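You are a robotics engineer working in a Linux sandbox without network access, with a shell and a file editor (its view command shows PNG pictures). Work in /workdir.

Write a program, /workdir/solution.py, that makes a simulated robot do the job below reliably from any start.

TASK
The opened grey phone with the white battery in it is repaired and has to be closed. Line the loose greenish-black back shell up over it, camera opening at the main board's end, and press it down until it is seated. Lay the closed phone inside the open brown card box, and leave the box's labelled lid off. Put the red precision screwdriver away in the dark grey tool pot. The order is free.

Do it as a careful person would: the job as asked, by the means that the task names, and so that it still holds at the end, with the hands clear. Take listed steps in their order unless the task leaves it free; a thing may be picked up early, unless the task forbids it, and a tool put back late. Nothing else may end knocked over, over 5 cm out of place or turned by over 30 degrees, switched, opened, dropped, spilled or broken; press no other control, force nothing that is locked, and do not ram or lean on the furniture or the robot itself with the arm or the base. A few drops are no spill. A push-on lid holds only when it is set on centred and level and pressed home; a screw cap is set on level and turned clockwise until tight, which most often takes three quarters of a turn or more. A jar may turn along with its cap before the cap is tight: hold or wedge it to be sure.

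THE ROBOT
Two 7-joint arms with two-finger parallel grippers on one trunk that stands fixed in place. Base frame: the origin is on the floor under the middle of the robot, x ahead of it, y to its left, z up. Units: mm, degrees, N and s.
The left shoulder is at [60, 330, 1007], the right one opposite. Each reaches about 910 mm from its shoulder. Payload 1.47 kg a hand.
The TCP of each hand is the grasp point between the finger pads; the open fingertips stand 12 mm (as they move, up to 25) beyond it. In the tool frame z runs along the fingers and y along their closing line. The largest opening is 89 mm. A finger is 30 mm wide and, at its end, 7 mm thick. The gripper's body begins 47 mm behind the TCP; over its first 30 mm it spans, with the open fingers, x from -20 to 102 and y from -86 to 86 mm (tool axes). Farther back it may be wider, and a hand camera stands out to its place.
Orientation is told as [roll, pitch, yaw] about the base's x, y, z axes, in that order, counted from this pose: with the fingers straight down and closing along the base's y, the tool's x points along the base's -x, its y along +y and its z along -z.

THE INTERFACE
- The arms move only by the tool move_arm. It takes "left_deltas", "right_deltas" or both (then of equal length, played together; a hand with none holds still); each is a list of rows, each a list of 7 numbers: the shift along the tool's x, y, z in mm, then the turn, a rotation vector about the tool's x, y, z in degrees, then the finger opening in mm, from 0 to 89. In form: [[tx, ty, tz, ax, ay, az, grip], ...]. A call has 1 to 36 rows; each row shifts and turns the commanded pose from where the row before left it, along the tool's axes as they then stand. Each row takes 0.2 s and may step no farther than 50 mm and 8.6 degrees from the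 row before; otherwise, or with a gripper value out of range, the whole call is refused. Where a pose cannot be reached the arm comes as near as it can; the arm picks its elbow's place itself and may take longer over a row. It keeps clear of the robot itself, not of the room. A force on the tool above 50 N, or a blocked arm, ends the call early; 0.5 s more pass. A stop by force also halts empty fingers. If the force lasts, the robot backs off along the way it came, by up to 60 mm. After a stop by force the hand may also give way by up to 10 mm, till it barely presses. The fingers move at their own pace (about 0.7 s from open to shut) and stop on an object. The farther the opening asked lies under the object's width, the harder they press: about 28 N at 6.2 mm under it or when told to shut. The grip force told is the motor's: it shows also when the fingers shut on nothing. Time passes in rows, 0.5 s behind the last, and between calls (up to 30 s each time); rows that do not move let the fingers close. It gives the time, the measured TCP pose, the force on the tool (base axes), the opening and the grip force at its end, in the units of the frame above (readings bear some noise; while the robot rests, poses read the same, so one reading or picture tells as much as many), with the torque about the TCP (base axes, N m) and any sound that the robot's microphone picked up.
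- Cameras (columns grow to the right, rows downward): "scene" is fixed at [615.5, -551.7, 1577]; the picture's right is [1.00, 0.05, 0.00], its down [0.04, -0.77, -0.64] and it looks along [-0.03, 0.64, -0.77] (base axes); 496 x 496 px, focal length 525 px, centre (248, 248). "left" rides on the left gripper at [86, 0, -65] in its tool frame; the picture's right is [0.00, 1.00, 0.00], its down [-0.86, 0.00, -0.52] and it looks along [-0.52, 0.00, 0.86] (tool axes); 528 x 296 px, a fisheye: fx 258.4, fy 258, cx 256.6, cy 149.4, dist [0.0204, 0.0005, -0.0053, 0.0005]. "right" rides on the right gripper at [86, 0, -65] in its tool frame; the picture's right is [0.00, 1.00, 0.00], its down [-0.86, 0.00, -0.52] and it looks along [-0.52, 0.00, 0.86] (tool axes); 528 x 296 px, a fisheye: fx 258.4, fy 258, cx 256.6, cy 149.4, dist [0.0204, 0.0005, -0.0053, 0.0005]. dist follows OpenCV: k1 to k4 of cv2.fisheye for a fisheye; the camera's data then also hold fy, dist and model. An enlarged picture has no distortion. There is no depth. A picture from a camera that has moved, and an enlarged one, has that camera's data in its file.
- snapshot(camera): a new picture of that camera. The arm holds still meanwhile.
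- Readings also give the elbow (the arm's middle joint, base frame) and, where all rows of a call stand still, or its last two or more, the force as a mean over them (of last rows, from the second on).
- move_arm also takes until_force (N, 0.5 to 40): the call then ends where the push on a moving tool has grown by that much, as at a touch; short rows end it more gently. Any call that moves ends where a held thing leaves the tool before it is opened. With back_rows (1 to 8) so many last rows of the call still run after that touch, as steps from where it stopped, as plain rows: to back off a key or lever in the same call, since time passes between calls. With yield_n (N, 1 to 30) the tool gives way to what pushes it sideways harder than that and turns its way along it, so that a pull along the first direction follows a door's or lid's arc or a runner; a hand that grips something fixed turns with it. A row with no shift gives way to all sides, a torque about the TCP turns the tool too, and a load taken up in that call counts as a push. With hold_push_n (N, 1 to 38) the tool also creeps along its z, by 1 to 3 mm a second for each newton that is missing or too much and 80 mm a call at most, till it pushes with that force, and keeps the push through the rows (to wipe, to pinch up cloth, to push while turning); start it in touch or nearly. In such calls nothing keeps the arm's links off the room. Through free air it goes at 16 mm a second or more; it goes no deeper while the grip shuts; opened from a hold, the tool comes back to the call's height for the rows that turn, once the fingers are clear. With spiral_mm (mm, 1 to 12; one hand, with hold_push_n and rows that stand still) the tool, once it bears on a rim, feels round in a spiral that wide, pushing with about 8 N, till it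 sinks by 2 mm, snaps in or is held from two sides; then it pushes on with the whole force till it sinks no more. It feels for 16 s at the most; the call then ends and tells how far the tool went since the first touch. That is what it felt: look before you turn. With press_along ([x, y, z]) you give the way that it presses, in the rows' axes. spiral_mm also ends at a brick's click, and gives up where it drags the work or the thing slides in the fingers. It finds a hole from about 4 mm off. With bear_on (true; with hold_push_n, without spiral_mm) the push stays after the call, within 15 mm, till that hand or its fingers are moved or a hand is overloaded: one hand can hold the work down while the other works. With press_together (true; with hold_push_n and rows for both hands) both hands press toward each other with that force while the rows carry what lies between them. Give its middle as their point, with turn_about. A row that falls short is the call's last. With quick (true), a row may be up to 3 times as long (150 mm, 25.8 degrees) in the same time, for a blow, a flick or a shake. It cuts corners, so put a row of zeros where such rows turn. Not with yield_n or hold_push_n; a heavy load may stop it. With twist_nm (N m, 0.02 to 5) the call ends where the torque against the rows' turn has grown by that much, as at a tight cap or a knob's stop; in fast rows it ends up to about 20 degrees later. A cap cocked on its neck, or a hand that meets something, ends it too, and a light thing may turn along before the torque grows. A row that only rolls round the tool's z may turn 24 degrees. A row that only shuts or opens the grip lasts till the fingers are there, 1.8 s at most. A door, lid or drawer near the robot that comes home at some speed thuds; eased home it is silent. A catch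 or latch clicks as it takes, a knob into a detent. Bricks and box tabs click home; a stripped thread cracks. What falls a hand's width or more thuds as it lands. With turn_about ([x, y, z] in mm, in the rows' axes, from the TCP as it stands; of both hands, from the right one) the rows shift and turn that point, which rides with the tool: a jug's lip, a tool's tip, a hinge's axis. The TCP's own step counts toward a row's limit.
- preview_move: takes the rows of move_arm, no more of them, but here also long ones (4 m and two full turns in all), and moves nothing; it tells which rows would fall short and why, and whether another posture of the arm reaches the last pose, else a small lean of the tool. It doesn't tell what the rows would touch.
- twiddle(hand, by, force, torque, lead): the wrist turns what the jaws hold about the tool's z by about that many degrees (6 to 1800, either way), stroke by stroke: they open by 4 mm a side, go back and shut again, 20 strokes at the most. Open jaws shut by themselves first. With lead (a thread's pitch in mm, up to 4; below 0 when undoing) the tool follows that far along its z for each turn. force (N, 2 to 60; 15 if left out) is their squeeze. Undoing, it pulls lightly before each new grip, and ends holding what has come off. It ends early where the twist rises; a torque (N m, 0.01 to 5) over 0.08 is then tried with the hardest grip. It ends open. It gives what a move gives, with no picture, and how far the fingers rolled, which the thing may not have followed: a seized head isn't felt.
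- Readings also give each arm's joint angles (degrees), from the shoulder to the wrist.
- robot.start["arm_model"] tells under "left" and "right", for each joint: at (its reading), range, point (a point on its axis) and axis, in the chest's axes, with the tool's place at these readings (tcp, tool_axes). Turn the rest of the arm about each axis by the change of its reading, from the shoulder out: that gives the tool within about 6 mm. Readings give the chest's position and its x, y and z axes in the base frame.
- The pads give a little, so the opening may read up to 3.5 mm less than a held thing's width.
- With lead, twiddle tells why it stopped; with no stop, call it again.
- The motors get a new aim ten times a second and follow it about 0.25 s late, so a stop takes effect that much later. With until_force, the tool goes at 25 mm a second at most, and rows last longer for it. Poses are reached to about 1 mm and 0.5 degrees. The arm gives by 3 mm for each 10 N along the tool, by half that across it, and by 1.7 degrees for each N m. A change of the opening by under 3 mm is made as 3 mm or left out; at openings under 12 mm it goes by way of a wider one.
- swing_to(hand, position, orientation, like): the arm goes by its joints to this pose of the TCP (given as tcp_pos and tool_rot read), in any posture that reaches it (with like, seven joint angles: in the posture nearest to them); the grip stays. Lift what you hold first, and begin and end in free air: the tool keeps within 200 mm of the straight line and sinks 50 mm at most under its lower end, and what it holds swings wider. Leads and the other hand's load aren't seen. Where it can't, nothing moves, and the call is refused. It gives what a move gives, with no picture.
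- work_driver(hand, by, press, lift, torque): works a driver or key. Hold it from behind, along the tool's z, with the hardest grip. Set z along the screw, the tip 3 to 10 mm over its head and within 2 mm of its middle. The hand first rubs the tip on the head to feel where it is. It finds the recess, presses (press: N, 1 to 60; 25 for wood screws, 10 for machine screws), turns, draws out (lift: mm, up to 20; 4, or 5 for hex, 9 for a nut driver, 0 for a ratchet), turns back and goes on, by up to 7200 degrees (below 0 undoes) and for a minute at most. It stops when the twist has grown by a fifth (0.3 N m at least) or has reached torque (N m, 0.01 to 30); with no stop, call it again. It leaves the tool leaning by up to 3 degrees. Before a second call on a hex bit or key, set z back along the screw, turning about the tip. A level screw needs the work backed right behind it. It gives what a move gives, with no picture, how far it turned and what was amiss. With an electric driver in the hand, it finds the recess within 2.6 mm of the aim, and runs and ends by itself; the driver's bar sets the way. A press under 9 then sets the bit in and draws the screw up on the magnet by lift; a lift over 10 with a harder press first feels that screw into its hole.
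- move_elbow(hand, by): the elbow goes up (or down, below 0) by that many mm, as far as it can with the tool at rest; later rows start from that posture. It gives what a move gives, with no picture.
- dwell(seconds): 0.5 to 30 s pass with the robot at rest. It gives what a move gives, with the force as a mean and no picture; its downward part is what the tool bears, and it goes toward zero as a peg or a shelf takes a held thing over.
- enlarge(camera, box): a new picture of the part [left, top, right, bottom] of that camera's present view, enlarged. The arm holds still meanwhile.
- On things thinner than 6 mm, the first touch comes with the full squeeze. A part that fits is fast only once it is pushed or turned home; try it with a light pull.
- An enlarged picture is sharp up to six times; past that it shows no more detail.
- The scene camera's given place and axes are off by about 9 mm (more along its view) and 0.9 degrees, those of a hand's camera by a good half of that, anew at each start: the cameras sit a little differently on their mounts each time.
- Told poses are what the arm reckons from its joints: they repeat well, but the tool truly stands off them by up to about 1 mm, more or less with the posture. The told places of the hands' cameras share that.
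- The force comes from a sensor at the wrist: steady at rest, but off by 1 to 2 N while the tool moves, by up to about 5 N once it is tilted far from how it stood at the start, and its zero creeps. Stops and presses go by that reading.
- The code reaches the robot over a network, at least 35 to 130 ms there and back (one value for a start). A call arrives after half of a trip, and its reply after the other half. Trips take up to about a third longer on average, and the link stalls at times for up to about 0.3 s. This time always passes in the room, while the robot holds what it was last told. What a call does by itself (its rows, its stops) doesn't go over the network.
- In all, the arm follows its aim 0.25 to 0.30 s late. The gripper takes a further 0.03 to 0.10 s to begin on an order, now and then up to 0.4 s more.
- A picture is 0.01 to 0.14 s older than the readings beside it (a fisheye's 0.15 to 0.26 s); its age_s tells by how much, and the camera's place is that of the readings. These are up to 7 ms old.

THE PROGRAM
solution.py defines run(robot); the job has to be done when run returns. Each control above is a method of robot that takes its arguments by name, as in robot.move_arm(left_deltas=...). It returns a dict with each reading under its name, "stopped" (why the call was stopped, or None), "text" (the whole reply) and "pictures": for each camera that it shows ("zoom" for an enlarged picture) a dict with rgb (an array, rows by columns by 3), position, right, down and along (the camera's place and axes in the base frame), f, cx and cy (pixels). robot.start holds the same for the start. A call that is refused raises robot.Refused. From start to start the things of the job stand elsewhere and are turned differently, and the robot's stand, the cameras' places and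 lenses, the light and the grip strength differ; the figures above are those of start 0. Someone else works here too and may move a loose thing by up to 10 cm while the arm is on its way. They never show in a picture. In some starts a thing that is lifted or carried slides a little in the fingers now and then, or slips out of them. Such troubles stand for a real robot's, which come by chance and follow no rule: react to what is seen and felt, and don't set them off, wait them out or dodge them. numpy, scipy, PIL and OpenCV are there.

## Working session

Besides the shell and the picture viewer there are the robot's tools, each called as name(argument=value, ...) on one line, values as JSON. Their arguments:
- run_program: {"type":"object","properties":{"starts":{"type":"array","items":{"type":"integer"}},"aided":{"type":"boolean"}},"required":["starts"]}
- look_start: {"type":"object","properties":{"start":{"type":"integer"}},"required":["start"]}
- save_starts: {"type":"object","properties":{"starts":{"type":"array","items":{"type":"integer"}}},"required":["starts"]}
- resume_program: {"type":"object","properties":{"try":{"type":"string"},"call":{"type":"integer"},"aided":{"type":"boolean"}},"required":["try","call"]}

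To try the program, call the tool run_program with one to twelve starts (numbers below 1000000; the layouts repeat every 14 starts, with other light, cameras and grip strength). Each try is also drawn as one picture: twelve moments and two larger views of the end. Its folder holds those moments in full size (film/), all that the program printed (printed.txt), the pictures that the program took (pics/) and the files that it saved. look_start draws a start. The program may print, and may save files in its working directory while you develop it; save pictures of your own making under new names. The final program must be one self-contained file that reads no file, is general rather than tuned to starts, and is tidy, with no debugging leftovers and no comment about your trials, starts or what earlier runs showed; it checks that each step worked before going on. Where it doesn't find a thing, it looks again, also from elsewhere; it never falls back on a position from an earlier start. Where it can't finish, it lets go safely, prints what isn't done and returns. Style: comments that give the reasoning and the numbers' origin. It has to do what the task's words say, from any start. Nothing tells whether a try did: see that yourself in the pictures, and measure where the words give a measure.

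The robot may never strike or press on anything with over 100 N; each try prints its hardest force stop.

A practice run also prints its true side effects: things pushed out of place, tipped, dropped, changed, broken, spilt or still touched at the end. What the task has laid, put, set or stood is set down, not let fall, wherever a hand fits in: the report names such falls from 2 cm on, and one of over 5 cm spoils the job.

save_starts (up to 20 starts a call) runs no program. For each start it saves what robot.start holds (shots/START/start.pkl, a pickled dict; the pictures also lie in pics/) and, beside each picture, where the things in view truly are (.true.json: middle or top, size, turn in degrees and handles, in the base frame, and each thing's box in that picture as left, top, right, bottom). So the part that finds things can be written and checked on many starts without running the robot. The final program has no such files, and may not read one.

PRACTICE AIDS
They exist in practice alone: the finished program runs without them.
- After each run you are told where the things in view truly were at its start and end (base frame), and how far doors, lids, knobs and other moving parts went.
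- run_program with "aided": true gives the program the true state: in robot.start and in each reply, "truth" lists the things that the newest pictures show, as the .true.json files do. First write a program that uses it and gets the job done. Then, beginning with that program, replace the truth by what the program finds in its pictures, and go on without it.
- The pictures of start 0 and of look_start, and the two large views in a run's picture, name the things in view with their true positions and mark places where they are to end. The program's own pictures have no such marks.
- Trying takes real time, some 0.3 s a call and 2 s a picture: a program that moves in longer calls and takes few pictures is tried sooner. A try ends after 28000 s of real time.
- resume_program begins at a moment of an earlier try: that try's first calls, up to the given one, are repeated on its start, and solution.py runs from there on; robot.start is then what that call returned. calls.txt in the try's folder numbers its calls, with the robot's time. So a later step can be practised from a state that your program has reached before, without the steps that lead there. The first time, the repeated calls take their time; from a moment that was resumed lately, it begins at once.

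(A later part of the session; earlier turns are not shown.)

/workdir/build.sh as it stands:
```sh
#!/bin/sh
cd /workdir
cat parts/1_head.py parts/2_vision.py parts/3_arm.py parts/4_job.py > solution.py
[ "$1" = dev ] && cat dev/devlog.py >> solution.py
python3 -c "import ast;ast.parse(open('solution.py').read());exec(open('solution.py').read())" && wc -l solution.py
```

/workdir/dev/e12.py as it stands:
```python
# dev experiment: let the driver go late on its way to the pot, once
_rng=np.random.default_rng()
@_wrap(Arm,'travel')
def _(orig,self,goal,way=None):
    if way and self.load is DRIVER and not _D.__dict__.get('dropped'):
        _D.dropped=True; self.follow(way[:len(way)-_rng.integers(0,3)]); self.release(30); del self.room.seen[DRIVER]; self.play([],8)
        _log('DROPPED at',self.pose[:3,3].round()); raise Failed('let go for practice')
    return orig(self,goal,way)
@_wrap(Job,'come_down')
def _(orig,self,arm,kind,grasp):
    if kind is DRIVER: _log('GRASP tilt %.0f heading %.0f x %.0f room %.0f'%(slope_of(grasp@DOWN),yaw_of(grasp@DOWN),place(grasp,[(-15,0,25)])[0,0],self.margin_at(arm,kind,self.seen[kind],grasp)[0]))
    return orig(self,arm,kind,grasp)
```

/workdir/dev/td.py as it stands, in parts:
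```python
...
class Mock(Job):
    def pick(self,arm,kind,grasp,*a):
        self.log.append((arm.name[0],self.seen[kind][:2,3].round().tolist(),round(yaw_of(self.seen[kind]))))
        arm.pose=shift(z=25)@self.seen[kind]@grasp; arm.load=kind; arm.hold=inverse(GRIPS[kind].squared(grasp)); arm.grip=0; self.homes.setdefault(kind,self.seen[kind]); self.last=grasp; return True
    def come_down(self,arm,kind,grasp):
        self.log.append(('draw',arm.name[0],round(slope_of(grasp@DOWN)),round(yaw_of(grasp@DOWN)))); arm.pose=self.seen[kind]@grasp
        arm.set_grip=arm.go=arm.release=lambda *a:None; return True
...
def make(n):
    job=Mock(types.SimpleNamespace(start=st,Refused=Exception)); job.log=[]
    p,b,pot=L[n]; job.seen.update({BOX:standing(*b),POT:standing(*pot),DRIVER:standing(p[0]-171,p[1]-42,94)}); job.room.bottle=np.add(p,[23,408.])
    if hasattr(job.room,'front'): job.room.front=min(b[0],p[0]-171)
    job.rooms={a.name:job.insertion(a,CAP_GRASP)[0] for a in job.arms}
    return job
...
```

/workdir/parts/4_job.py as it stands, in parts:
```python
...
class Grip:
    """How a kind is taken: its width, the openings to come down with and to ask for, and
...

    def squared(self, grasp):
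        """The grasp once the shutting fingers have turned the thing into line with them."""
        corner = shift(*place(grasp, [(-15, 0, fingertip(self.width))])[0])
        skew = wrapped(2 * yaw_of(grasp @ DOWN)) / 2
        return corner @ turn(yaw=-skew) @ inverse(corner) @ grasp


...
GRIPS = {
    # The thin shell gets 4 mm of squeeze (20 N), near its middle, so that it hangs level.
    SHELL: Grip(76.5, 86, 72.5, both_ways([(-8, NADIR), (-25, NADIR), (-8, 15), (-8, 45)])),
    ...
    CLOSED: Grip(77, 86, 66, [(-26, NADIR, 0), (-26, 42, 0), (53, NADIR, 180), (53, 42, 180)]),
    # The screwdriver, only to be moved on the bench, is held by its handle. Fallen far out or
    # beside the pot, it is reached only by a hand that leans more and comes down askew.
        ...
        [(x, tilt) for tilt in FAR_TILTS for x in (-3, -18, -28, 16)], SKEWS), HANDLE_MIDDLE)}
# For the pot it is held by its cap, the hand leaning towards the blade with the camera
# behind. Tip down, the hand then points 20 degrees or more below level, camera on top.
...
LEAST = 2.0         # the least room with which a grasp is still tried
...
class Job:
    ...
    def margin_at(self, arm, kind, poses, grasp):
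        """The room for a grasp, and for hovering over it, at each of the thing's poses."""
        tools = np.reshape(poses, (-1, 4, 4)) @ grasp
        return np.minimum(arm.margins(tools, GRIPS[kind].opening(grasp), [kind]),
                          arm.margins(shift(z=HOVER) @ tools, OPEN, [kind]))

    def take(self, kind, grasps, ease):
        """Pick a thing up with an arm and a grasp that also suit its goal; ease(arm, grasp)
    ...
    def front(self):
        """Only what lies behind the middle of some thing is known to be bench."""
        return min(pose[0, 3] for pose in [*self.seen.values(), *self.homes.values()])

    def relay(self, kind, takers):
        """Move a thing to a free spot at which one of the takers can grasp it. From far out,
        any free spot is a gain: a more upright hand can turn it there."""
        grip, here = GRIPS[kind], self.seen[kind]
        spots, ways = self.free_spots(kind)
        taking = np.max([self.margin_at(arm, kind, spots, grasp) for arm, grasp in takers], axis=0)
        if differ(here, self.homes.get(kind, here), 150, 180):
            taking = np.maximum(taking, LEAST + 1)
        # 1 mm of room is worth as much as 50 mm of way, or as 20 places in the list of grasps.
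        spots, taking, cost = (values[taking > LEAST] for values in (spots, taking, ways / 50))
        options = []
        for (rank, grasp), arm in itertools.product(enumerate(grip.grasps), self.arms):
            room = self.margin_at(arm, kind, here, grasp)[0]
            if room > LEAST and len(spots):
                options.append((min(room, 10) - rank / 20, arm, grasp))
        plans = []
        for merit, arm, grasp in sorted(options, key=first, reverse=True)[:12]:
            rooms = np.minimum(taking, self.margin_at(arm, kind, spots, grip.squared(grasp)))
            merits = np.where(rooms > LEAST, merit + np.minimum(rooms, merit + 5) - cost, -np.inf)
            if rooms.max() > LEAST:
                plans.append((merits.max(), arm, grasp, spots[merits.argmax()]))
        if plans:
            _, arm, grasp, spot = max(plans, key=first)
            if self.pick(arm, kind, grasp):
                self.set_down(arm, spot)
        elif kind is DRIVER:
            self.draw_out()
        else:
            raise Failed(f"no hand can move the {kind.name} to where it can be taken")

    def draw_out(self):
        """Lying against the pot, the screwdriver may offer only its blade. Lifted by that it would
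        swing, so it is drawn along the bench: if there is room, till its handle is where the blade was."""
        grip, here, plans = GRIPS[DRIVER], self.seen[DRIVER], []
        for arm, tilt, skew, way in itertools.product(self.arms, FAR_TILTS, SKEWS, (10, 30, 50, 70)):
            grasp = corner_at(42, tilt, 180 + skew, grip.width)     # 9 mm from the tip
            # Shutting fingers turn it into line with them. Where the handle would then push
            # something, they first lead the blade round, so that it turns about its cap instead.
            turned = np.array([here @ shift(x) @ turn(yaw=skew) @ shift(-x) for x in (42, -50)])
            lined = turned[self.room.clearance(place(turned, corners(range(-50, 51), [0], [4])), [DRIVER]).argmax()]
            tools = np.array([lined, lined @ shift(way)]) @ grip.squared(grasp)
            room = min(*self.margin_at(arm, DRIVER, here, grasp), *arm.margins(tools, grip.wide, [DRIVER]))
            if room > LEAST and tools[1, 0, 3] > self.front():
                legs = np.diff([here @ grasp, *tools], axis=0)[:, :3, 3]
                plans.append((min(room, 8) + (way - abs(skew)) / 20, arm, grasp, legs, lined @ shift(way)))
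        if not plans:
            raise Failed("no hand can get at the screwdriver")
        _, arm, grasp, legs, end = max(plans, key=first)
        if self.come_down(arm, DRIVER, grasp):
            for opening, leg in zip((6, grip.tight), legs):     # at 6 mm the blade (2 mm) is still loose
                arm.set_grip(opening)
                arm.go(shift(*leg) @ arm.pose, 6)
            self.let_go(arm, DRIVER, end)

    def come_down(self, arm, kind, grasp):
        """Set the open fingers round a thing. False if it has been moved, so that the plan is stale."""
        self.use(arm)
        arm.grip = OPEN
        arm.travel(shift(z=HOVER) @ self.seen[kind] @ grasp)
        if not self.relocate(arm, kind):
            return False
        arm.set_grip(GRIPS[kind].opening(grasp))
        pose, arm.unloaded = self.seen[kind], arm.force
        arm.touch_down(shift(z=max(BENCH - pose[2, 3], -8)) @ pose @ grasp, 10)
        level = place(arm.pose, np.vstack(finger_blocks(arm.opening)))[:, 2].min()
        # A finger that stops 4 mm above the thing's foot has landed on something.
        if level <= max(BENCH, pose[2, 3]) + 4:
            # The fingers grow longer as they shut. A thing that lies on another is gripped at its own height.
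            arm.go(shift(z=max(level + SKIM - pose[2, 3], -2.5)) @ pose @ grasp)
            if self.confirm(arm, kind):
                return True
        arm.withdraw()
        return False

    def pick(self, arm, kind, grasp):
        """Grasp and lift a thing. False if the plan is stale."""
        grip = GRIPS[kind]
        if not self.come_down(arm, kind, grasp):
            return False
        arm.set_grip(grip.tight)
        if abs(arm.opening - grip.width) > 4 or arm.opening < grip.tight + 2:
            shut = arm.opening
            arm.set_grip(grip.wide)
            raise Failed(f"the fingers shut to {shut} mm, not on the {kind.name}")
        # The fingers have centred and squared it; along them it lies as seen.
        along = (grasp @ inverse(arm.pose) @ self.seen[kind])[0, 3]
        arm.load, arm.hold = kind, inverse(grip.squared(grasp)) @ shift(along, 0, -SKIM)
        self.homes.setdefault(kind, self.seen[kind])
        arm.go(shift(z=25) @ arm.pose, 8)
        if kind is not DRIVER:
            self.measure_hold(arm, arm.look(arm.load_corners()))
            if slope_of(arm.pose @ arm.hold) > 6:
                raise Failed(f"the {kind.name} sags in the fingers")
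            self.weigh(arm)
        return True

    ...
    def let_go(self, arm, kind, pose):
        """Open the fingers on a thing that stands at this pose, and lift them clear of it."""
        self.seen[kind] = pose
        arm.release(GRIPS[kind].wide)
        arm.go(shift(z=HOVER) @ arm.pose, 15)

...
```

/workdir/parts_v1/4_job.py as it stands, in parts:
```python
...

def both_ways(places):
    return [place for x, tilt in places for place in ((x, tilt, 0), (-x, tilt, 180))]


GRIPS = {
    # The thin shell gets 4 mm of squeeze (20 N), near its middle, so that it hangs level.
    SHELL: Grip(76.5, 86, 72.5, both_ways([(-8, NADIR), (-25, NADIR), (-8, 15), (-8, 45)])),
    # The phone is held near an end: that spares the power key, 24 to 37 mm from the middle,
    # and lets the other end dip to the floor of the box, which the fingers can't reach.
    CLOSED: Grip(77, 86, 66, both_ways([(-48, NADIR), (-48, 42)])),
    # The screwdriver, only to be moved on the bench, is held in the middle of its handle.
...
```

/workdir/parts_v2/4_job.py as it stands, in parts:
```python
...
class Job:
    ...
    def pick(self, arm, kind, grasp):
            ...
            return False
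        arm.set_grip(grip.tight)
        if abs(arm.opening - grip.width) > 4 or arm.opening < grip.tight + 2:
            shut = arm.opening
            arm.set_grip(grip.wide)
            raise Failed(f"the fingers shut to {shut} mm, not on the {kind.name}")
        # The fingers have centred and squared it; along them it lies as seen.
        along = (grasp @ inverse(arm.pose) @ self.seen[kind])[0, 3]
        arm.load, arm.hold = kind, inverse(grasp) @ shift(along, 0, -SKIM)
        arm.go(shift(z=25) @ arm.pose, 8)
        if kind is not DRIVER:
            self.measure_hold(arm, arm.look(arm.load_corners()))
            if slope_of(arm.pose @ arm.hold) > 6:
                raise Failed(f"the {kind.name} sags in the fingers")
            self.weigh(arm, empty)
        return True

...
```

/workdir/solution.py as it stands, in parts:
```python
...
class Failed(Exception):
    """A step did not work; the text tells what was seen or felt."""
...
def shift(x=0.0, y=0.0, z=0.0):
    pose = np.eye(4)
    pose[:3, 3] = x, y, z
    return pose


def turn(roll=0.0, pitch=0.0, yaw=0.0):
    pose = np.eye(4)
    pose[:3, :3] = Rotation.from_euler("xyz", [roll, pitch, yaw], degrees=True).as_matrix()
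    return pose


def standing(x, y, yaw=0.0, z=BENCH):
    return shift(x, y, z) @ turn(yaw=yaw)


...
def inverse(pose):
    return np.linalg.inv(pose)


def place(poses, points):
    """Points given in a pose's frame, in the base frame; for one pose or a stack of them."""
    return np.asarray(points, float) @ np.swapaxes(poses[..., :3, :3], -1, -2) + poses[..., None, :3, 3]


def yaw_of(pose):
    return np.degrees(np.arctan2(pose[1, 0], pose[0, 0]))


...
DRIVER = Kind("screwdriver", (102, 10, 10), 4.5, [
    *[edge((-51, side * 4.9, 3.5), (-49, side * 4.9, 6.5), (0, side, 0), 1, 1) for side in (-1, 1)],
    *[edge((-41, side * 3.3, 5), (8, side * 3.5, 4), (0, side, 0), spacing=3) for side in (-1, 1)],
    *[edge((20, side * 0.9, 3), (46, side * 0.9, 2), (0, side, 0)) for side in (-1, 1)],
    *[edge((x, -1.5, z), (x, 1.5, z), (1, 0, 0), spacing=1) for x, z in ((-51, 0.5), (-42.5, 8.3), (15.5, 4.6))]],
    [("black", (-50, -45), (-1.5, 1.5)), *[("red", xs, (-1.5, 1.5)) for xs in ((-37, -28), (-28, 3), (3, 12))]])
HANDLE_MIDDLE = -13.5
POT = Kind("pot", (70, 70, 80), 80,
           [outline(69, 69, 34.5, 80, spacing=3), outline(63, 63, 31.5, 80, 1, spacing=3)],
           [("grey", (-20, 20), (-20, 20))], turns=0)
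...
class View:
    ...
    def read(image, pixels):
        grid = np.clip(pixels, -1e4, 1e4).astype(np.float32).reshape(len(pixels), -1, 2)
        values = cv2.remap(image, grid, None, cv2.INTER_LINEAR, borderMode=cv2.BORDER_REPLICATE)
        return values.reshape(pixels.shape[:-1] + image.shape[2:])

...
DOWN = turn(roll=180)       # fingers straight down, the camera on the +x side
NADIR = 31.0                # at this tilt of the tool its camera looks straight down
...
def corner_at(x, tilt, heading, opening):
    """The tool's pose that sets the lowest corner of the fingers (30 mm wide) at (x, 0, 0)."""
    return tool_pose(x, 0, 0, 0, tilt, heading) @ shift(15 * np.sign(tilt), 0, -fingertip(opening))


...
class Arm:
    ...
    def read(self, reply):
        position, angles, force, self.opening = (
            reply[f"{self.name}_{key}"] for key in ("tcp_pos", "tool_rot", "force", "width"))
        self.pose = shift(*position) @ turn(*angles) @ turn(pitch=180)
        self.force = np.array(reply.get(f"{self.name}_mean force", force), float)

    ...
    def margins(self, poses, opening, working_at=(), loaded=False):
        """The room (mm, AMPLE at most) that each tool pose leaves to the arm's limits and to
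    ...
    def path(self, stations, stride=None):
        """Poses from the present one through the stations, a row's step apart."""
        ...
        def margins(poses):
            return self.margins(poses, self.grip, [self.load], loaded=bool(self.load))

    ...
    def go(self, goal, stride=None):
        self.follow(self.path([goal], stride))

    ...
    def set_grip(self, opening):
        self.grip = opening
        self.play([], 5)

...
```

View /tmp/m.png

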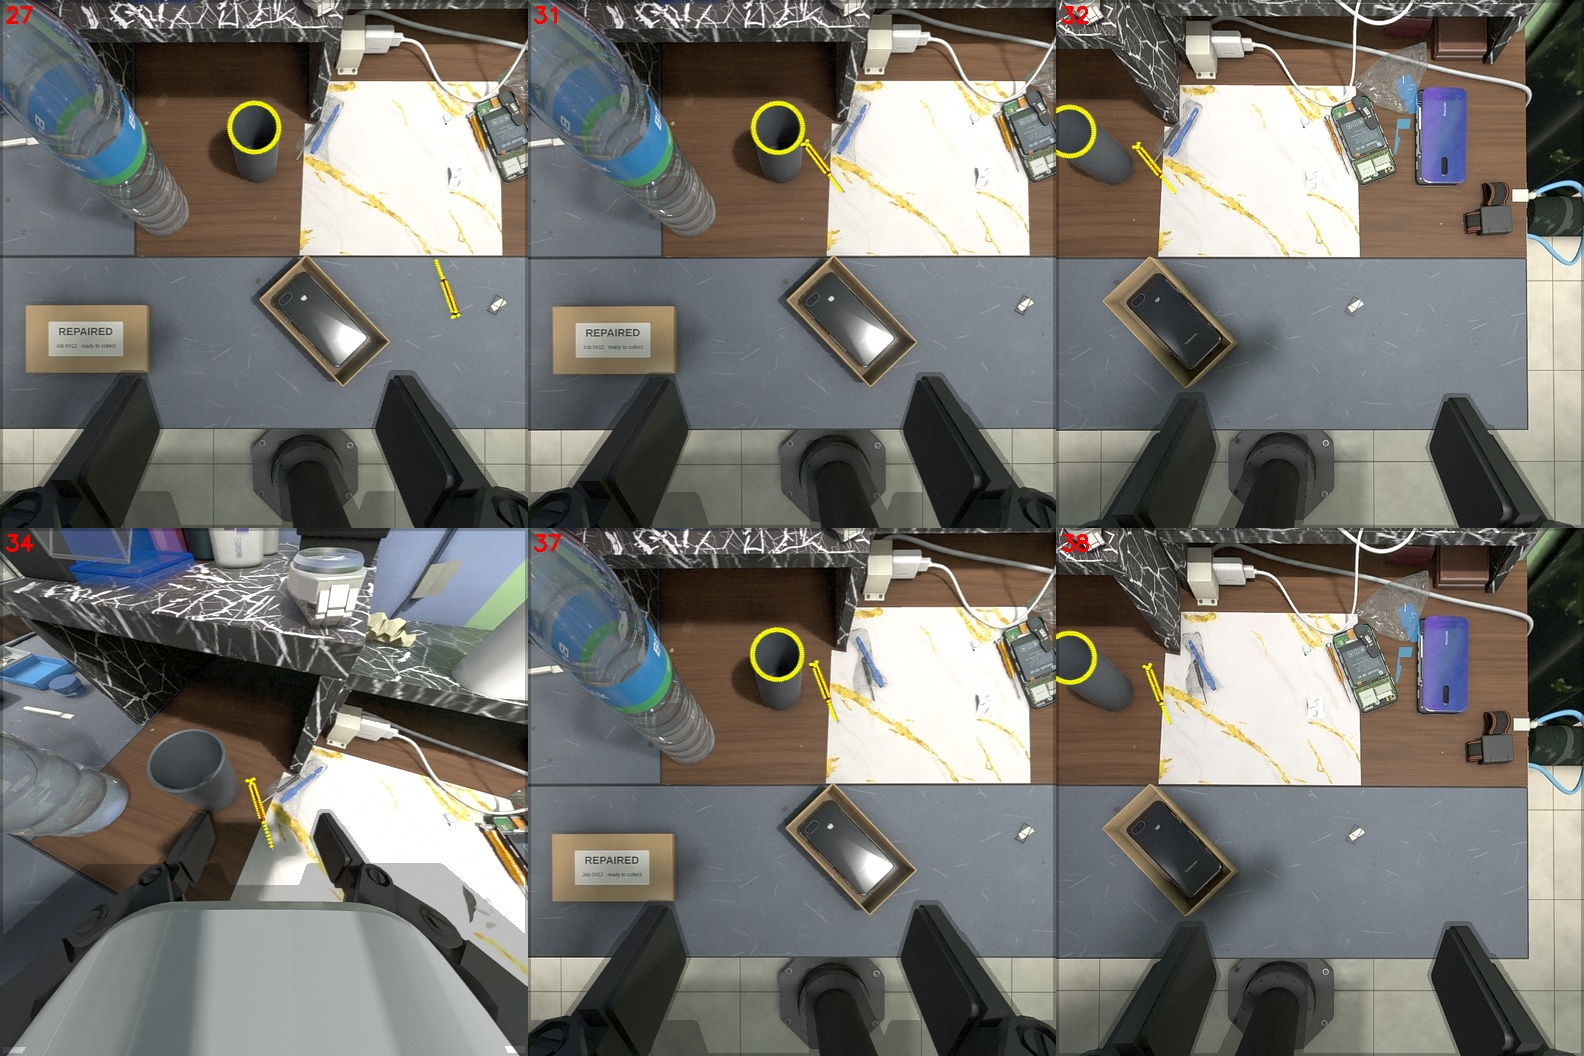

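```bash
cd /workdir; for s in 93 98 75; do echo == $s; grep -v " judge " runs/028_start$s/log.txt | sed -n '/DROPPED/,$p' | cut -c1-150 | grep -v "travel . \[ 420\|joints\|travel . \[ 560\|PICK" | awk '/find screw/ && $5<0.65 {next} /find pot/ {next} {print}' | head -52; done
```

```text
== 93
243 DROPPED at [822. 170. 946.]
Trouble (put the screwdriver in the pot): let go for practice.
262  v30 find screwdriver 0.79 c0.81 (853.0 130.9 749.8 y127.3 t0)  T[859, 130, 754] y38.0 t88 z[745.0, 763.0]
262 GRASP tilt 42 heading -144 x 14 room 10
272  #125 travel l [839. 144. 823.  -0.  42. -17.] n 15 m 14 top 1091 
276  v32 find screwdriver 0.84 c0.63 (860.8 128.6 749.8 y129.6 t0)  T[859, 130, 754] y38.0 t88 z[745.0, 763.0]
285   #132 touch off [ 0.5 -0.2 -0.8 -0.1 -0.   0.3] z 777.6 stopped
286  v34 fit screwdriver 0.50 (862.2 129.4 750.1 y129.4 t0)  T[859, 130, 754] y38.0 t88 z[745.0, 763.0]
288   #135 grip 0.0 tips z 753.7 Fz 4.1
Trouble (put the screwdriver in the pot): the fingers shut to 0.0 mm, not on the screwdriver.
305  v36 find screwdriver 0.85 c0.82 (867.5 145.2 749.9 y156.6 t0)  T[872, 146, 754] y-114.0 t88 z[745.0, 762.0]
305 GRASP tilt 42 heading -144 x 14 room 14
311  #144 travel l [849. 150. 823.  -0.  42.  13.] n 15 m 15 top 1090 
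323   #149 touch off [ 0.2  0.1 -1.1  0.  -0.  -0.1] z 777.3 stopped
324  v38 fit screwdriver 0.77 (873.9 145.8 750.0 y155.8 t0)  T[872, 146, 754] y-114.0 t88 z[745.0, 762.0]
327   #152 grip 0.0 tips z 754.2 Fz 4.3
Trouble (put the screwdriver in the pot): the fingers shut to 0.0 mm, not on the screwdriver.
337  v39 find screwdriver 0.70 c0.66 (882.7 140.6 750.1 y-179.2 t0)  T[878, 143, 754] y-86.0 t88 z[745.0, 762.0]
344  v40 find screwdriver 0.76 c0.42 (872.3 145.2 750.0 y179.2 t0)  T[878, 143, 754] y-86.0 t88 z[745.0, 762.0]
344 GRASP tilt 42 heading 180 x 14 room 13
350  #161 travel l [852. 145. 823.  -0.  42.  -1.] n 15 m 15 top 1091 
354  v42 find screwdriver 0.91 c0.93 (880.0 142.8 750.2 y-179.8 t0)  T[878, 143, 754] y-86.0 t88 z[745.0, 762.0]
354 picked False
354 GRASP tilt 42 heading 0 x -41 room 12
354  #165 travel l [860. 145. 824.  -0.  42.  -0.] n 1 m 12 top 824 
358  v45 find screwdriver 0.87 c0.95 (880.2 142.3 749.7 y-177.8 t0)  T[878, 143, 754] y-86.0 t88 z[745.0, 762.0]
358 picked False
358 GRASP tilt 42 heading 180 x 14 room 12
358  #169 travel l [860. 143. 823.  -0.  42.   2.] n 1 m 15 top 823 
361  v48 find screwdriver 0.92 c0.94 (880.1 142.3 750.1 y-178.7 t0)  T[878, 143, 754] y-86.0 t88 z[745.0, 762.0]
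361 picked False
361 GRASP tilt 42 heading 0 x -41 room 12
361  #173 travel l [860. 145. 823.  -0.  42.  -0.] n 1 m 12 top 823 
365  v51 find screwdriver 0.88 c0.96 (880.2 142.9 750.1 y-178.3 t0)  T[878, 143, 754] y-86.0 t88 z[745.0, 762.0]
365 picked False
365 GRASP tilt 42 heading 180 x 14 room 11
365  #177 travel l [860. 144. 822.  -0.  42.   2.] n 1 m 15 top 822 
369  v54 find screwdriver 0.93 c0.95 (880.1 143.0 749.9 y-179.6 t0)  T[878, 143, 754] y-86.0 t88 z[745.0, 762.0]
378   #184 touch off [ 0.  -0.3  0.6 -0.1 -0.  -0.1] z 779.0 stopped
379  v56 fit screwdriver 0.66 (879.3 144.2 748.5 y-178.3 t0)  T[878, 143, 754] y-86.0 t88 z[745.0, 762.0]
381   #187 grip 6.8 tips z 750.7 Fz 2.0
383 picked True
383  #188 travel l [ 672. -102.  804.   -0.   42.  -86.] n 13 m 15 top 805 overbox 0
391   #191 touch off [ 0.7 -0.9  1.3  0.4 -0.1 -0.6] z 780.0 stopped
395 GRASP tilt 5 heading 0 x -25 room 15
400  #194 travel r [ 674. -134.  821.   -0.    5.   94.] n 13 m 15 top 1087 
411   #199 touch off [-0.1  0.  -0.1  0.1  0.1  0.1] z 775.8 stopped
412  v58 fit screwdriver 0.77 (672.6 -121.1 749.7 y91.4 t0)  T[673, -121, 754] y-175.0 t88 z[745.0, 762.0]
415   #202 grip 6.8 tips z 750.2 Fz 0.5
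416 picked True
416  #203 travel r [ 690. -120.  801.   -0.    5.   -6.] n 13 m 15 top 801 overbox 0
425   #206 touch off [-0.5  0.1 -0.1  0.   0.  -0.1] z 776.1 stopped
== 98
222 DROPPED at [766. 163. 947.]
Trouble (put the screwdriver in the pot): let go for practice.
229  v27 find screwdriver 0.88 c0.65 (828.9 130.2 749.8 y130.1 t0)  T[832, 135, 754] y38.0 t88 z[745.0, 762.0]
240  v28 find screwdriver 0.74 c0.82 (833.3 131.7 750.0 y126.0 t0)  T[832, 135, 754] y38.0 t88 z[745.0, 762.0]
240 GRASP tilt 42 heading -126 x 14 room 7
251  #115 travel l [814. 141. 823.  -0.  42.   4.] n 21 m 8 top 1110 
256  v30 find screwdriver 0.81 c0.90 (833.0 133.6 750.0 y129.2 t0)  T[832, 135, 754] y38.0 t88 z[745.0, 762.0]
265   #122 touch off [ 0.6 -0.6 -3.5 -0.1  0.2 -0. ] z 774.9 stopped
266  v32 fit screwdriver 0.60 (832.5 134.2 749.3 y129.3 t0)  T[832, 135, 754] y38.0 t88 z[745.0, 762.0]
269   #125 grip 0.0 tips z 752.1 Fz 2.9
Trouble (put the screwdriver in the pot): the fingers shut to 0.0 mm, not on the screwdriver.
280  v33 find screwdriver 0.70 c0.53 (834.6 150.7 749.6 y166.6 t0)  T[840, 151, 754] y-107.0 t88 z[745.0, 762.0]
287  v34 find screwdriver 0.84 c0.82 (841.0 149.9 750.0 y160.3 t0)  T[840, 151, 754] y-107.0 t88 z[745.0, 762.0]
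287 GRASP tilt 42 heading -126 x 14 room 8
294  #134 travel l [823. 152. 823.  -0.  42.  34.] n 21 m 14 top 1110 
307   #139 touch off [ 0.2 -0.5 -3.6  0.  -0.1  0.2] z 774.8 stopped
308  v36 fit screwdriver 0.72 (840.2 151.0 748.2 y161.7 t0)  T[840, 151, 754] y-107.0 t88 z[745.0, 762.0]
311   #142 grip 0.0 tips z 752.3 Fz 3.1
Trouble (put the screwdriver in the pot): the fingers shut to 0.0 mm, not on the screwdriver.
322  v37 find screwdriver 0.69 c0.86 (838.3 160.9 749.9 y176.5 t0)  T[840, 162, 754] y-100.0 t88 z[745.0, 762.0]
329  v38 find screwdriver 0.73 c0.79 (840.1 159.8 750.2 y171.6 t0)  T[840, 162, 754] y-100.0 t88 z[745.0, 762.0]
329 GRASP tilt 42 heading -126 x 14 room 12
335  #151 travel l [822. 152. 822.  -0.  42.  36.] n 21 m 13 top 1110 
340  v40 find screwdriver 0.83 c0.96 (839.9 160.4 749.7 y175.4 t0)  T[840, 162, 754] y-100.0 t88 z[745.0, 762.0]
340 picked False
340 GRASP tilt 42 heading -144 x -11 room 6
340  #155 travel l [846. 158. 822.  -0.  42.  30.] n 1 m 6 top 822 
352   #160 touch off [-0.6  0.3 -2.9  0.1 -0.   0. ] z 775.5 stopped
353  v43 fit screwdriver 0.81 (840.2 162.1 747.9 y174.1 t0)  T[840, 162, 754] y-100.0 t88 z[745.0, 762.0]
355   #163 grip 0.0 tips z 755.7 Fz 5.0
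Trouble (put the screwdriver in the pot): the fingers shut to 0.0 mm, not on the screwdriver.
368  v44 find screwdriver 0.73 c0.74 (837.4 157.0 749.9 y-165.3 t0)  T[840, 158, 754] y-79.0 t88 z[745.0, 762.0]
375  v45 find screwdriver 0.84 c0.53 (839.8 154.2 749.7 y-163.5 t0)  T[840, 158, 754] y-79.0 t88 z[745.0, 762.0]
375 GRASP tilt 42 heading -162 x 14 room 12
381  #172 travel l [821. 147. 823.  -0.  42.  35.] n 21 m 14 top 1111 
386  v47 find screwdriver 0.84 c0.94 (841.1 157.0 749.9 y-163.1 t0)  T[840, 158, 754] y-79.0 t88 z[745.0, 762.0]
395   #179 touch off [ 1.2 -0.2 -1.7  0.1  0.1 -0.2] z 776.7 stopped
397  v49 fit screwdriver 0.77 (840.1 157.5 748.8 y-164.8 t0)  T[840, 158, 754] y-79.0 t88 z[745.0, 762.0]
399   #182 grip 0.0 tips z 752.5 Fz 3.0
Trouble (put the screwdriver in the pot): the fingers shut to 0.0 mm, not on the screwdriver.
411  v50 find screwdriver 0.81 c0.81 (828.4 179.6 750.3 y-147.5 t0)  T[829, 179, 754] y-61.0 t88 z[745.0, 762.0]
417  v51 find screwdriver 0.84 c0.77 (830.2 175.2 749.9 y-146.0 t0)  T[829, 179, 754] y-61.0 t88 z[745.0, 762.0]
417 GRASP tilt 42 heading 180 x 14 room 10
423  #191 travel l [814. 164. 823.  -0.  42.  34.] n 21 m 10 top 1111 
428  v53 find screwdriver 0.92 c0.90 (829.4 177.8 749.6 y-145.9 t0)  T[829, 179, 754] y-61.0 t88 z[745.0, 762.0]
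437   #198 touch off [ 0.1  0.1 -1.2  0.1  0.3 -0.1] z 777.2 stopped
438  v55 fit screwdriver 0.85 (828.9 179.3 751.2 y-146.4 t0)  T[829, 179, 754] y-61.0 t88 z[745.0, 762.0]
441   #201 grip 6.5 tips z 748.8 Fz 0.5
442 picked True
442  #202 travel l [ 576.  -65.  804.   -0.   42. -126.] n 28 m 8 top 804 overbox 0
454   #205 touch off [ 0.4 -0.5 -0.3 -0.3  0.1  0.4] z 778.4 stopped
457 GRASP tilt 20 heading 180 x -24 room 15
== 75
197 DROPPED at [676.  34. 947.]
Trouble (put the screwdriver in the pot): let go for practice.
204  v26 find screwdriver 0.90 c0.57 (772.1 48.8 750.0 y-160.5 t0)  T[775, 46, 754] y111.0 t88 z[745.0, 762.0]
215  v27 find screwdriver 0.82 c0.65 (774.1 45.6 750.1 y-164.5 t0)  T[775, 46, 754] y111.0 t88 z[745.0, 762.0]
215 GRASP tilt 31 heading -144 x 14 room 11
215  #105 travel r [759.  44. 824.  -0.  31.  56.] n 10 m 11 top 1073 
226  v29 find screwdriver 0.87 c0.98 (776.2 45.8 749.3 y-161.9 t0)  T[775, 46, 754] y111.0 t88 z[745.0, 762.0]
235   #112 touch off [ 0.   0.2 -1.3  0.   0.  -0.3] z 777.6 stopped
236  v31 fit screwdriver 0.72 (775.7 46.0 748.9 y-163.0 t0)  T[775, 46, 754] y111.0 t88 z[745.0, 762.0]
238   #115 grip 0.0 tips z 755.1 Fz 3.6
Trouble (put the screwdriver in the pot): the fingers shut to 0.0 mm, not on the screwdriver.
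250  v32 find screwdriver 0.84 c0.56 (771.7 52.8 749.9 y-147.8 t0)  T[774, 50, 754] y124.0 t88 z[745.0, 762.0]
256  v33 find screwdriver 0.73 c0.66 (772.3 49.5 750.2 y-151.6 t0)  T[774, 50, 754] y124.0 t88 z[745.0, 762.0]
256 GRASP tilt 42 heading -162 x 14 room 10
256  #123 travel r [756.  41. 823.  -0.  42.  50.] n 10 m 10 top 1072 
270   #128 touch off [-0.1 -0.1 -0.1  0.   0.3 -0.2] z 778.3 stopped
271  v35 fit screwdriver 0.74 (774.9 50.4 748.9 y-150.1 t0)  T[774, 50, 754] y124.0 t88 z[745.0, 762.0]
273   #131 grip 0.0 tips z 753.9 Fz 2.6
Trouble (put the screwdriver in the pot): the fingers shut to 0.0 mm, not on the screwdriver.
284  v36 find screwdriver 0.74 c0.62 (773.3 57.3 749.9 y-129.4 t0)  T[775, 53, 754] y-45.0 t88 z[745.0, 762.0]
291  v37 find screwdriver 0.74 c0.37 (771.8 51.9 749.9 y-130.6 t0)  T[775, 53, 754] y-45.0 t88 z[745.0, 762.0]
291 GRASP tilt 42 heading -162 x 14 room 9
291  #139 travel r [759.  39. 822.  -0.  42.  48.] n 10 m 9 top 1072 
297  v39 find screwdriver 0.83 c0.70 (776.0 54.4 750.0 y-131.5 t0)  T[775, 53, 754] y-45.0 t88 z[745.0, 762.0]
297 picked False
297 GRASP tilt 42 heading 180 x 14 room 9
297  #143 travel r [763.  39. 822.  -0.  42.  50.] n 1 m 9 top 822 
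308   #148 touch off [ 0.2 -0.1  0.5 -0.  -0.   0.1] z 778.9 stopped
310  v42 fit screwdriver 0.74 (775.6 53.7 748.6 y-130.6 t0)  T[775, 53, 754] y-45.0 t88 z[745.0, 762.0]
312   #151 grip 6.2 tips z 750.8 Fz 0.3
314 picked True
314  #152 travel r [ 592. -102.  804.   -0.   42.  -86.] n 25 m 15 top 804 overbox 0
324   #155 touch off [ 0.5 -0.8 -0.   0.1 -0.  -0.1] z 778.7 stopped
327 GRASP tilt 20 heading 180 x -24 room 15
327  #157 travel r [ 597. -169.  823.   -0.  -20.  -86.] n 8 m 15 top 824 
337   #162 touch off [-0.  -0.4  0.3  0.   0.2  0. ] z 778.7 stopped
339  v44 fit screwdriver 0.60 (594.4 -119.9 748.9 y95.7 t0)  T[594, -122, 754] y-178.0 t88 z[745.0, 762.0]
341   #165 grip 10.1 tips z 750.4 Fz 0.8
342 picked True
342  #166 travel r [669.  78. 950.  -0.  52.  32.] n 33 m 15 top 950 overbox 0
351   swing 2
351  #169 travel r [747. 128. 951.  -0.  50.  32.] n 4 m 15 top 951 overbox 0
362   #172 touch off [-0.1  0.  -1.9 -0.3 -0.2  0. ] z 854.0 stopped
366  #174 travel r [664.  76. 949.   0.  59.  32.] n 3 m 15 top 951 
368   red True
Done: put the screwdriver in the pot.
```

```bash
cd /workdir
python3 - <<'E'
p='parts/4_job.py'; s=open(p).read()
old=s[s.index("\n    def squared(self, grasp):"):s.index("    # The thin shell gets")]
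s=s.replace(old,'''

def both_ways(places):
    return [place for x, tilt in places for place in ((x, tilt, 0), (-x, tilt, 180))]


# The more a hand leans, the farther it reaches; beyond 53 degrees its body is too near the bench.
FAR_TILTS = (NADIR, 42, 53)
GRIPS = {
''')
old=s[s.index("    # The screwdriver, only to be moved"):s.index("# For the pot it is held by its cap")]
s=s.replace(old,'''    # The screwdriver, only to be moved on the bench, is held by its handle: anywhere on it, if it fell far out.
    DRIVER: Grip(7, 30, 0, both_ways([(-12, 5), (-12, 15), *itertools.product((-3, -18, -28, 16), FAR_TILTS)]),
                 HANDLE_MIDDLE)}
''')
s=s.replace("self.margin_at(arm, kind, spots, grip.squared(grasp))","self.margin_at(arm, kind, spots, grasp)")
s=s.replace("inverse(grip.squared(grasp)) @ shift(along","inverse(grasp) @ shift(along")
s=s.replace("            self.draw_out()\n","            self.lead_round()\n")
old=s[s.index("    def draw_out(self):"):s.index("    def come_down(")]
s=s.replace(old,'''    def lead_round(self):
        """Fallen far out or against the pot, the screwdriver may lie so that no hand can line up
        with its handle; and fingers that shut on it askew ride over it. So an open finger leads
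        one end round till it is in line; then they shut and draw it back along the bench."""
        grip, here, plans = GRIPS[DRIVER], self.seen[DRIVER], []
        # It rests on its cap and on the front of its handle, and turns about the one that is not led.
        ends = ((42, -50, 180), (12, -50, 180), (-41, 15, 0), (-41, 15, 180), (12, -50, 0))     # x, pivot, heading
        for arm, (x, pivot, heading), tilt, skew in itertools.product(self.arms, ends, FAR_TILTS, range(-54, 55, 18)):
            grasp, square = (corner_at(x, tilt, heading + angle, grip.width) for angle in (skew, 0))
            room = self.margin_at(arm, DRIVER, here, grasp)[0]
            if room < LEAST:
                continue
            lined = here @ shift(pivot) @ turn(yaw=skew) @ shift(-pivot)
            led = lined @ shift(y=np.sign(skew * (x - pivot)) * (grip.opening(grasp) - grip.width) / 2) @ square
            room = min(room, *arm.margins([(here @ grasp + led) / 2, led], grip.opening(grasp), [DRIVER]))
            for way in (10, 30, 50, 70):
                end = lined @ shift(way if heading else -way)
                room = min(room, *arm.margins(end @ square, grip.wide, [DRIVER]))
                if room > LEAST and (end @ square)[0, 3] > self.front():
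                    legs = np.diff([here @ grasp, led, lined @ square, end @ square], axis=0)[:, :3, 3]
                    plans.append((min(room, 8) + (way - abs(skew) / 2) / 20, arm, grasp, legs, end))
        if not plans:
            raise Failed("no hand can get at the screwdriver")
        _, arm, grasp, legs, end = max(plans, key=first)
        if self.come_down(arm, DRIVER, grasp):
            for opening, leg in zip((arm.grip, arm.grip, grip.tight), legs):
                arm.set_grip(opening)
                arm.go(shift(*leg) @ arm.pose, 5)
            self.let_go(arm, DRIVER, end)

''')
open(p,'w').write(s)
p='dev/td.py'; s=open(p).read()
s=s.replace("GRIPS[kind].squared(grasp)","grasp").replace("round(yaw_of(grasp@DOWN))))","round(yaw_of(grasp@DOWN)),round(place(grasp,[(-15,0,25)])[0,0])))")
open(p,'w').write(s)
E
./build.sh; awk 'length>120' solution.py; cd dev; cat > /tmp/t11.py <<'E'
import sys; sys.path.insert(0,'/workdir/dev')
from td import *
import time
C=[(1,(819,201,136),(848,226)),(2,(840,85,-177),(853,157)),(3,(831,155,115),(869,178)),(9,(892,144,138),(919,175)),(8,(812,58,-147),(905,324)),(8,(882,38,-79),(905,324)),(3,(859,109,-141),(869,178)),(9,(859,130,129),(918,175)),(0,(832,135,129),(874,151)),(5,(775,46,-162),(753,131)),(1,(851,183,163),(845,226)),(9,(932,140,-154),(918,175)),(7,(782,69,-176),(822,124)),(10,(808,167,76),(903,297))]
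rng=np.random.default_rng(0)
for n,d,pot in C:
  for k in range(2):
    job=make(n); job.homes[DRIVER]=job.seen[DRIVER]; job.seen[POT]=standing(*pot+rng.normal(0,1.5,2)); job.seen[DRIVER]=standing(*d+rng.normal(0,1.5,3)); t=time.time()
    try: take(job)
    except Failed as e: print(e,end=' ')
    print(n,d,job.log,'%.1f'%(time.time()-t))
E
OMP_NUM_THREADS=1 python3 /tmp/t11.py
```

```text
1362 solution.py
1 (819, 201, 136) [('draw', 'l', 31, -144, 42), ('l', [796.0, 175.0], 171), ('r', [674.0, -71.0], 94), ('l', [704.0, -71.0], 14)] 1.0
no hand can get at the screwdriver 1 (819, 201, 136) [] 0.5
2 (840, 85, -177) [('draw', 'l', 31, 180, 42), ('r', [767.0, 83.0], -179), ('l', [674.0, -91.0], -86)] 1.6
2 (840, 85, -177) [('draw', 'l', 31, 180, 42), ('r', [770.0, 80.0], -175), ('l', [674.0, -91.0], -86)] 1.6
no hand can get at the screwdriver 3 (831, 155, 115) [] 0.5
no hand can get at the screwdriver 3 (831, 155, 115) [] 0.5
9 (892, 144, 138) [('draw', 'l', 42, -144, 42), ('l', [810.0, 123.0], 174), ('r', [674.0, -121.0], 94), ('l', [704.0, -121.0], -6)] 1.3
9 (892, 144, 138) [('draw', 'l', 42, -144, 42), ('l', [850.0, 118.0], 176), ('r', [674.0, -121.0], 94), ('l', [704.0, -121.0], -6)] 1.2
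8 (812, 58, -147) [('r', [814.0, 59.0], -147), ('l', [594.0, -181.0], -106)] 0.8
8 (812, 58, -147) [('r', [815.0, 61.0], -145), ('l', [594.0, -181.0], -106)] 0.6
8 (882, 38, -79) [('draw', 'l', 53, 54, -41), ('l', [809.0, 63.0], -27), ('l', [594.0, -121.0], 34)] 1.5
8 (882, 38, -79) [('draw', 'l', 53, 54, -41), ('l', [809.0, 59.0], -26), ('l', [594.0, -121.0], 34)] 1.5
3 (859, 109, -141) [('draw', 'l', 42, 162, 42), ('l', [844.0, 118.0], -159), ('r', [624.0, -121.0], 94), ('l', [654.0, -121.0], 14)] 1.2
3 (859, 109, -141) [('draw', 'l', 42, 162, 42), ('l', [825.0, 115.0], -162), ('r', [624.0, -121.0], 94), ('l', [654.0, -121.0], 14)] 1.3
9 (859, 130, 129) [('draw', 'l', 31, -162, 42), ('l', [825.0, 132.0], 150), ('r', [674.0, -121.0], 94), ('l', [704.0, -121.0], -6)] 1.3
9 (859, 130, 129) [('draw', 'l', 31, -162, 42), ('l', [825.0, 133.0], 150), ('r', [674.0, -121.0], 94), ('l', [704.0, -121.0], -6)] 1.3
0 (832, 135, 129) [('draw', 'l', 53, -126, 12), ('l', [742.0, 91.0], -179), ('l', [594.0, -81.0], -126)] 1.8
0 (832, 135, 129) [('draw', 'l', 53, -126, 12), ('l', [748.0, 85.0], -174), ('l', [594.0, -81.0], -126)] 1.8
5 (775, 46, -162) [('r', [774.0, 45.0], -162), ('r', [594.0, -121.0], 94)] 0.3
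5 (775, 46, -162) [('r', [774.0, 44.0], -164), ('r', [594.0, -121.0], 94)] 0.4
no hand can get at the screwdriver 1 (851, 183, 163) [] 0.5
no hand can get at the screwdriver 1 (851, 183, 163) [] 0.5
no hand can get at the screwdriver 9 (932, 140, -154) [] 0.5
no hand can get at the screwdriver 9 (932, 140, -154) [] 0.5
7 (782, 69, -176) [('r', [782.0, 67.0], -176), ('r', [594.0, -171.0], 94)] 0.8
7 (782, 69, -176) [('r', [782.0, 68.0], -178), ('r', [594.0, -171.0], 94)] 0.6
10 (808, 167, 76) [('draw', 'l', 31, -54, -41), ('l', [789.0, 174.0], 22)] 0.5
10 (808, 167, 76) [('draw', 'l', 31, -54, -41), ('l', [790.0, 168.0], 24)] 0.5
```

```bash
cd /workdir; sed -i 's/_rng.integers(0,3)/_rng.integers(0,8)/' dev/e12.py; sed -i "s/print(' '.join(l\[:90\] for l in buf.getvalue().split('\\\\n') if l.startswith(('Trouble','Not','Done')))/print(' '.join('%s x%d'%(k.split('): ')[-1][:60],len(list(g))) for k,g in itertools.groupby(l for l in buf.getvalue().split('\\\\n') if l.startswith(('Trouble','Not'))))/" dev/devlog.py; tail -2 dev/devlog.py; ./build.sh dev; cat dev/e12.py >> solution.py; python3 -c "exec(open('solution.py').read())"
```

```text
    _flush(); open('log.txt','w').write(buf.getvalue())
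    print(' '.join('%s x%d'%(k.split('): ')[-1][:60],len(list(g))) for k,g in itertools.groupby(l for l in buf.getvalue().split('\n') if l.startswith(('Trouble','Not')))),'| %d pics %.0f s real'%(_D.n,_tm.time()-t))
1480 solution.py
```

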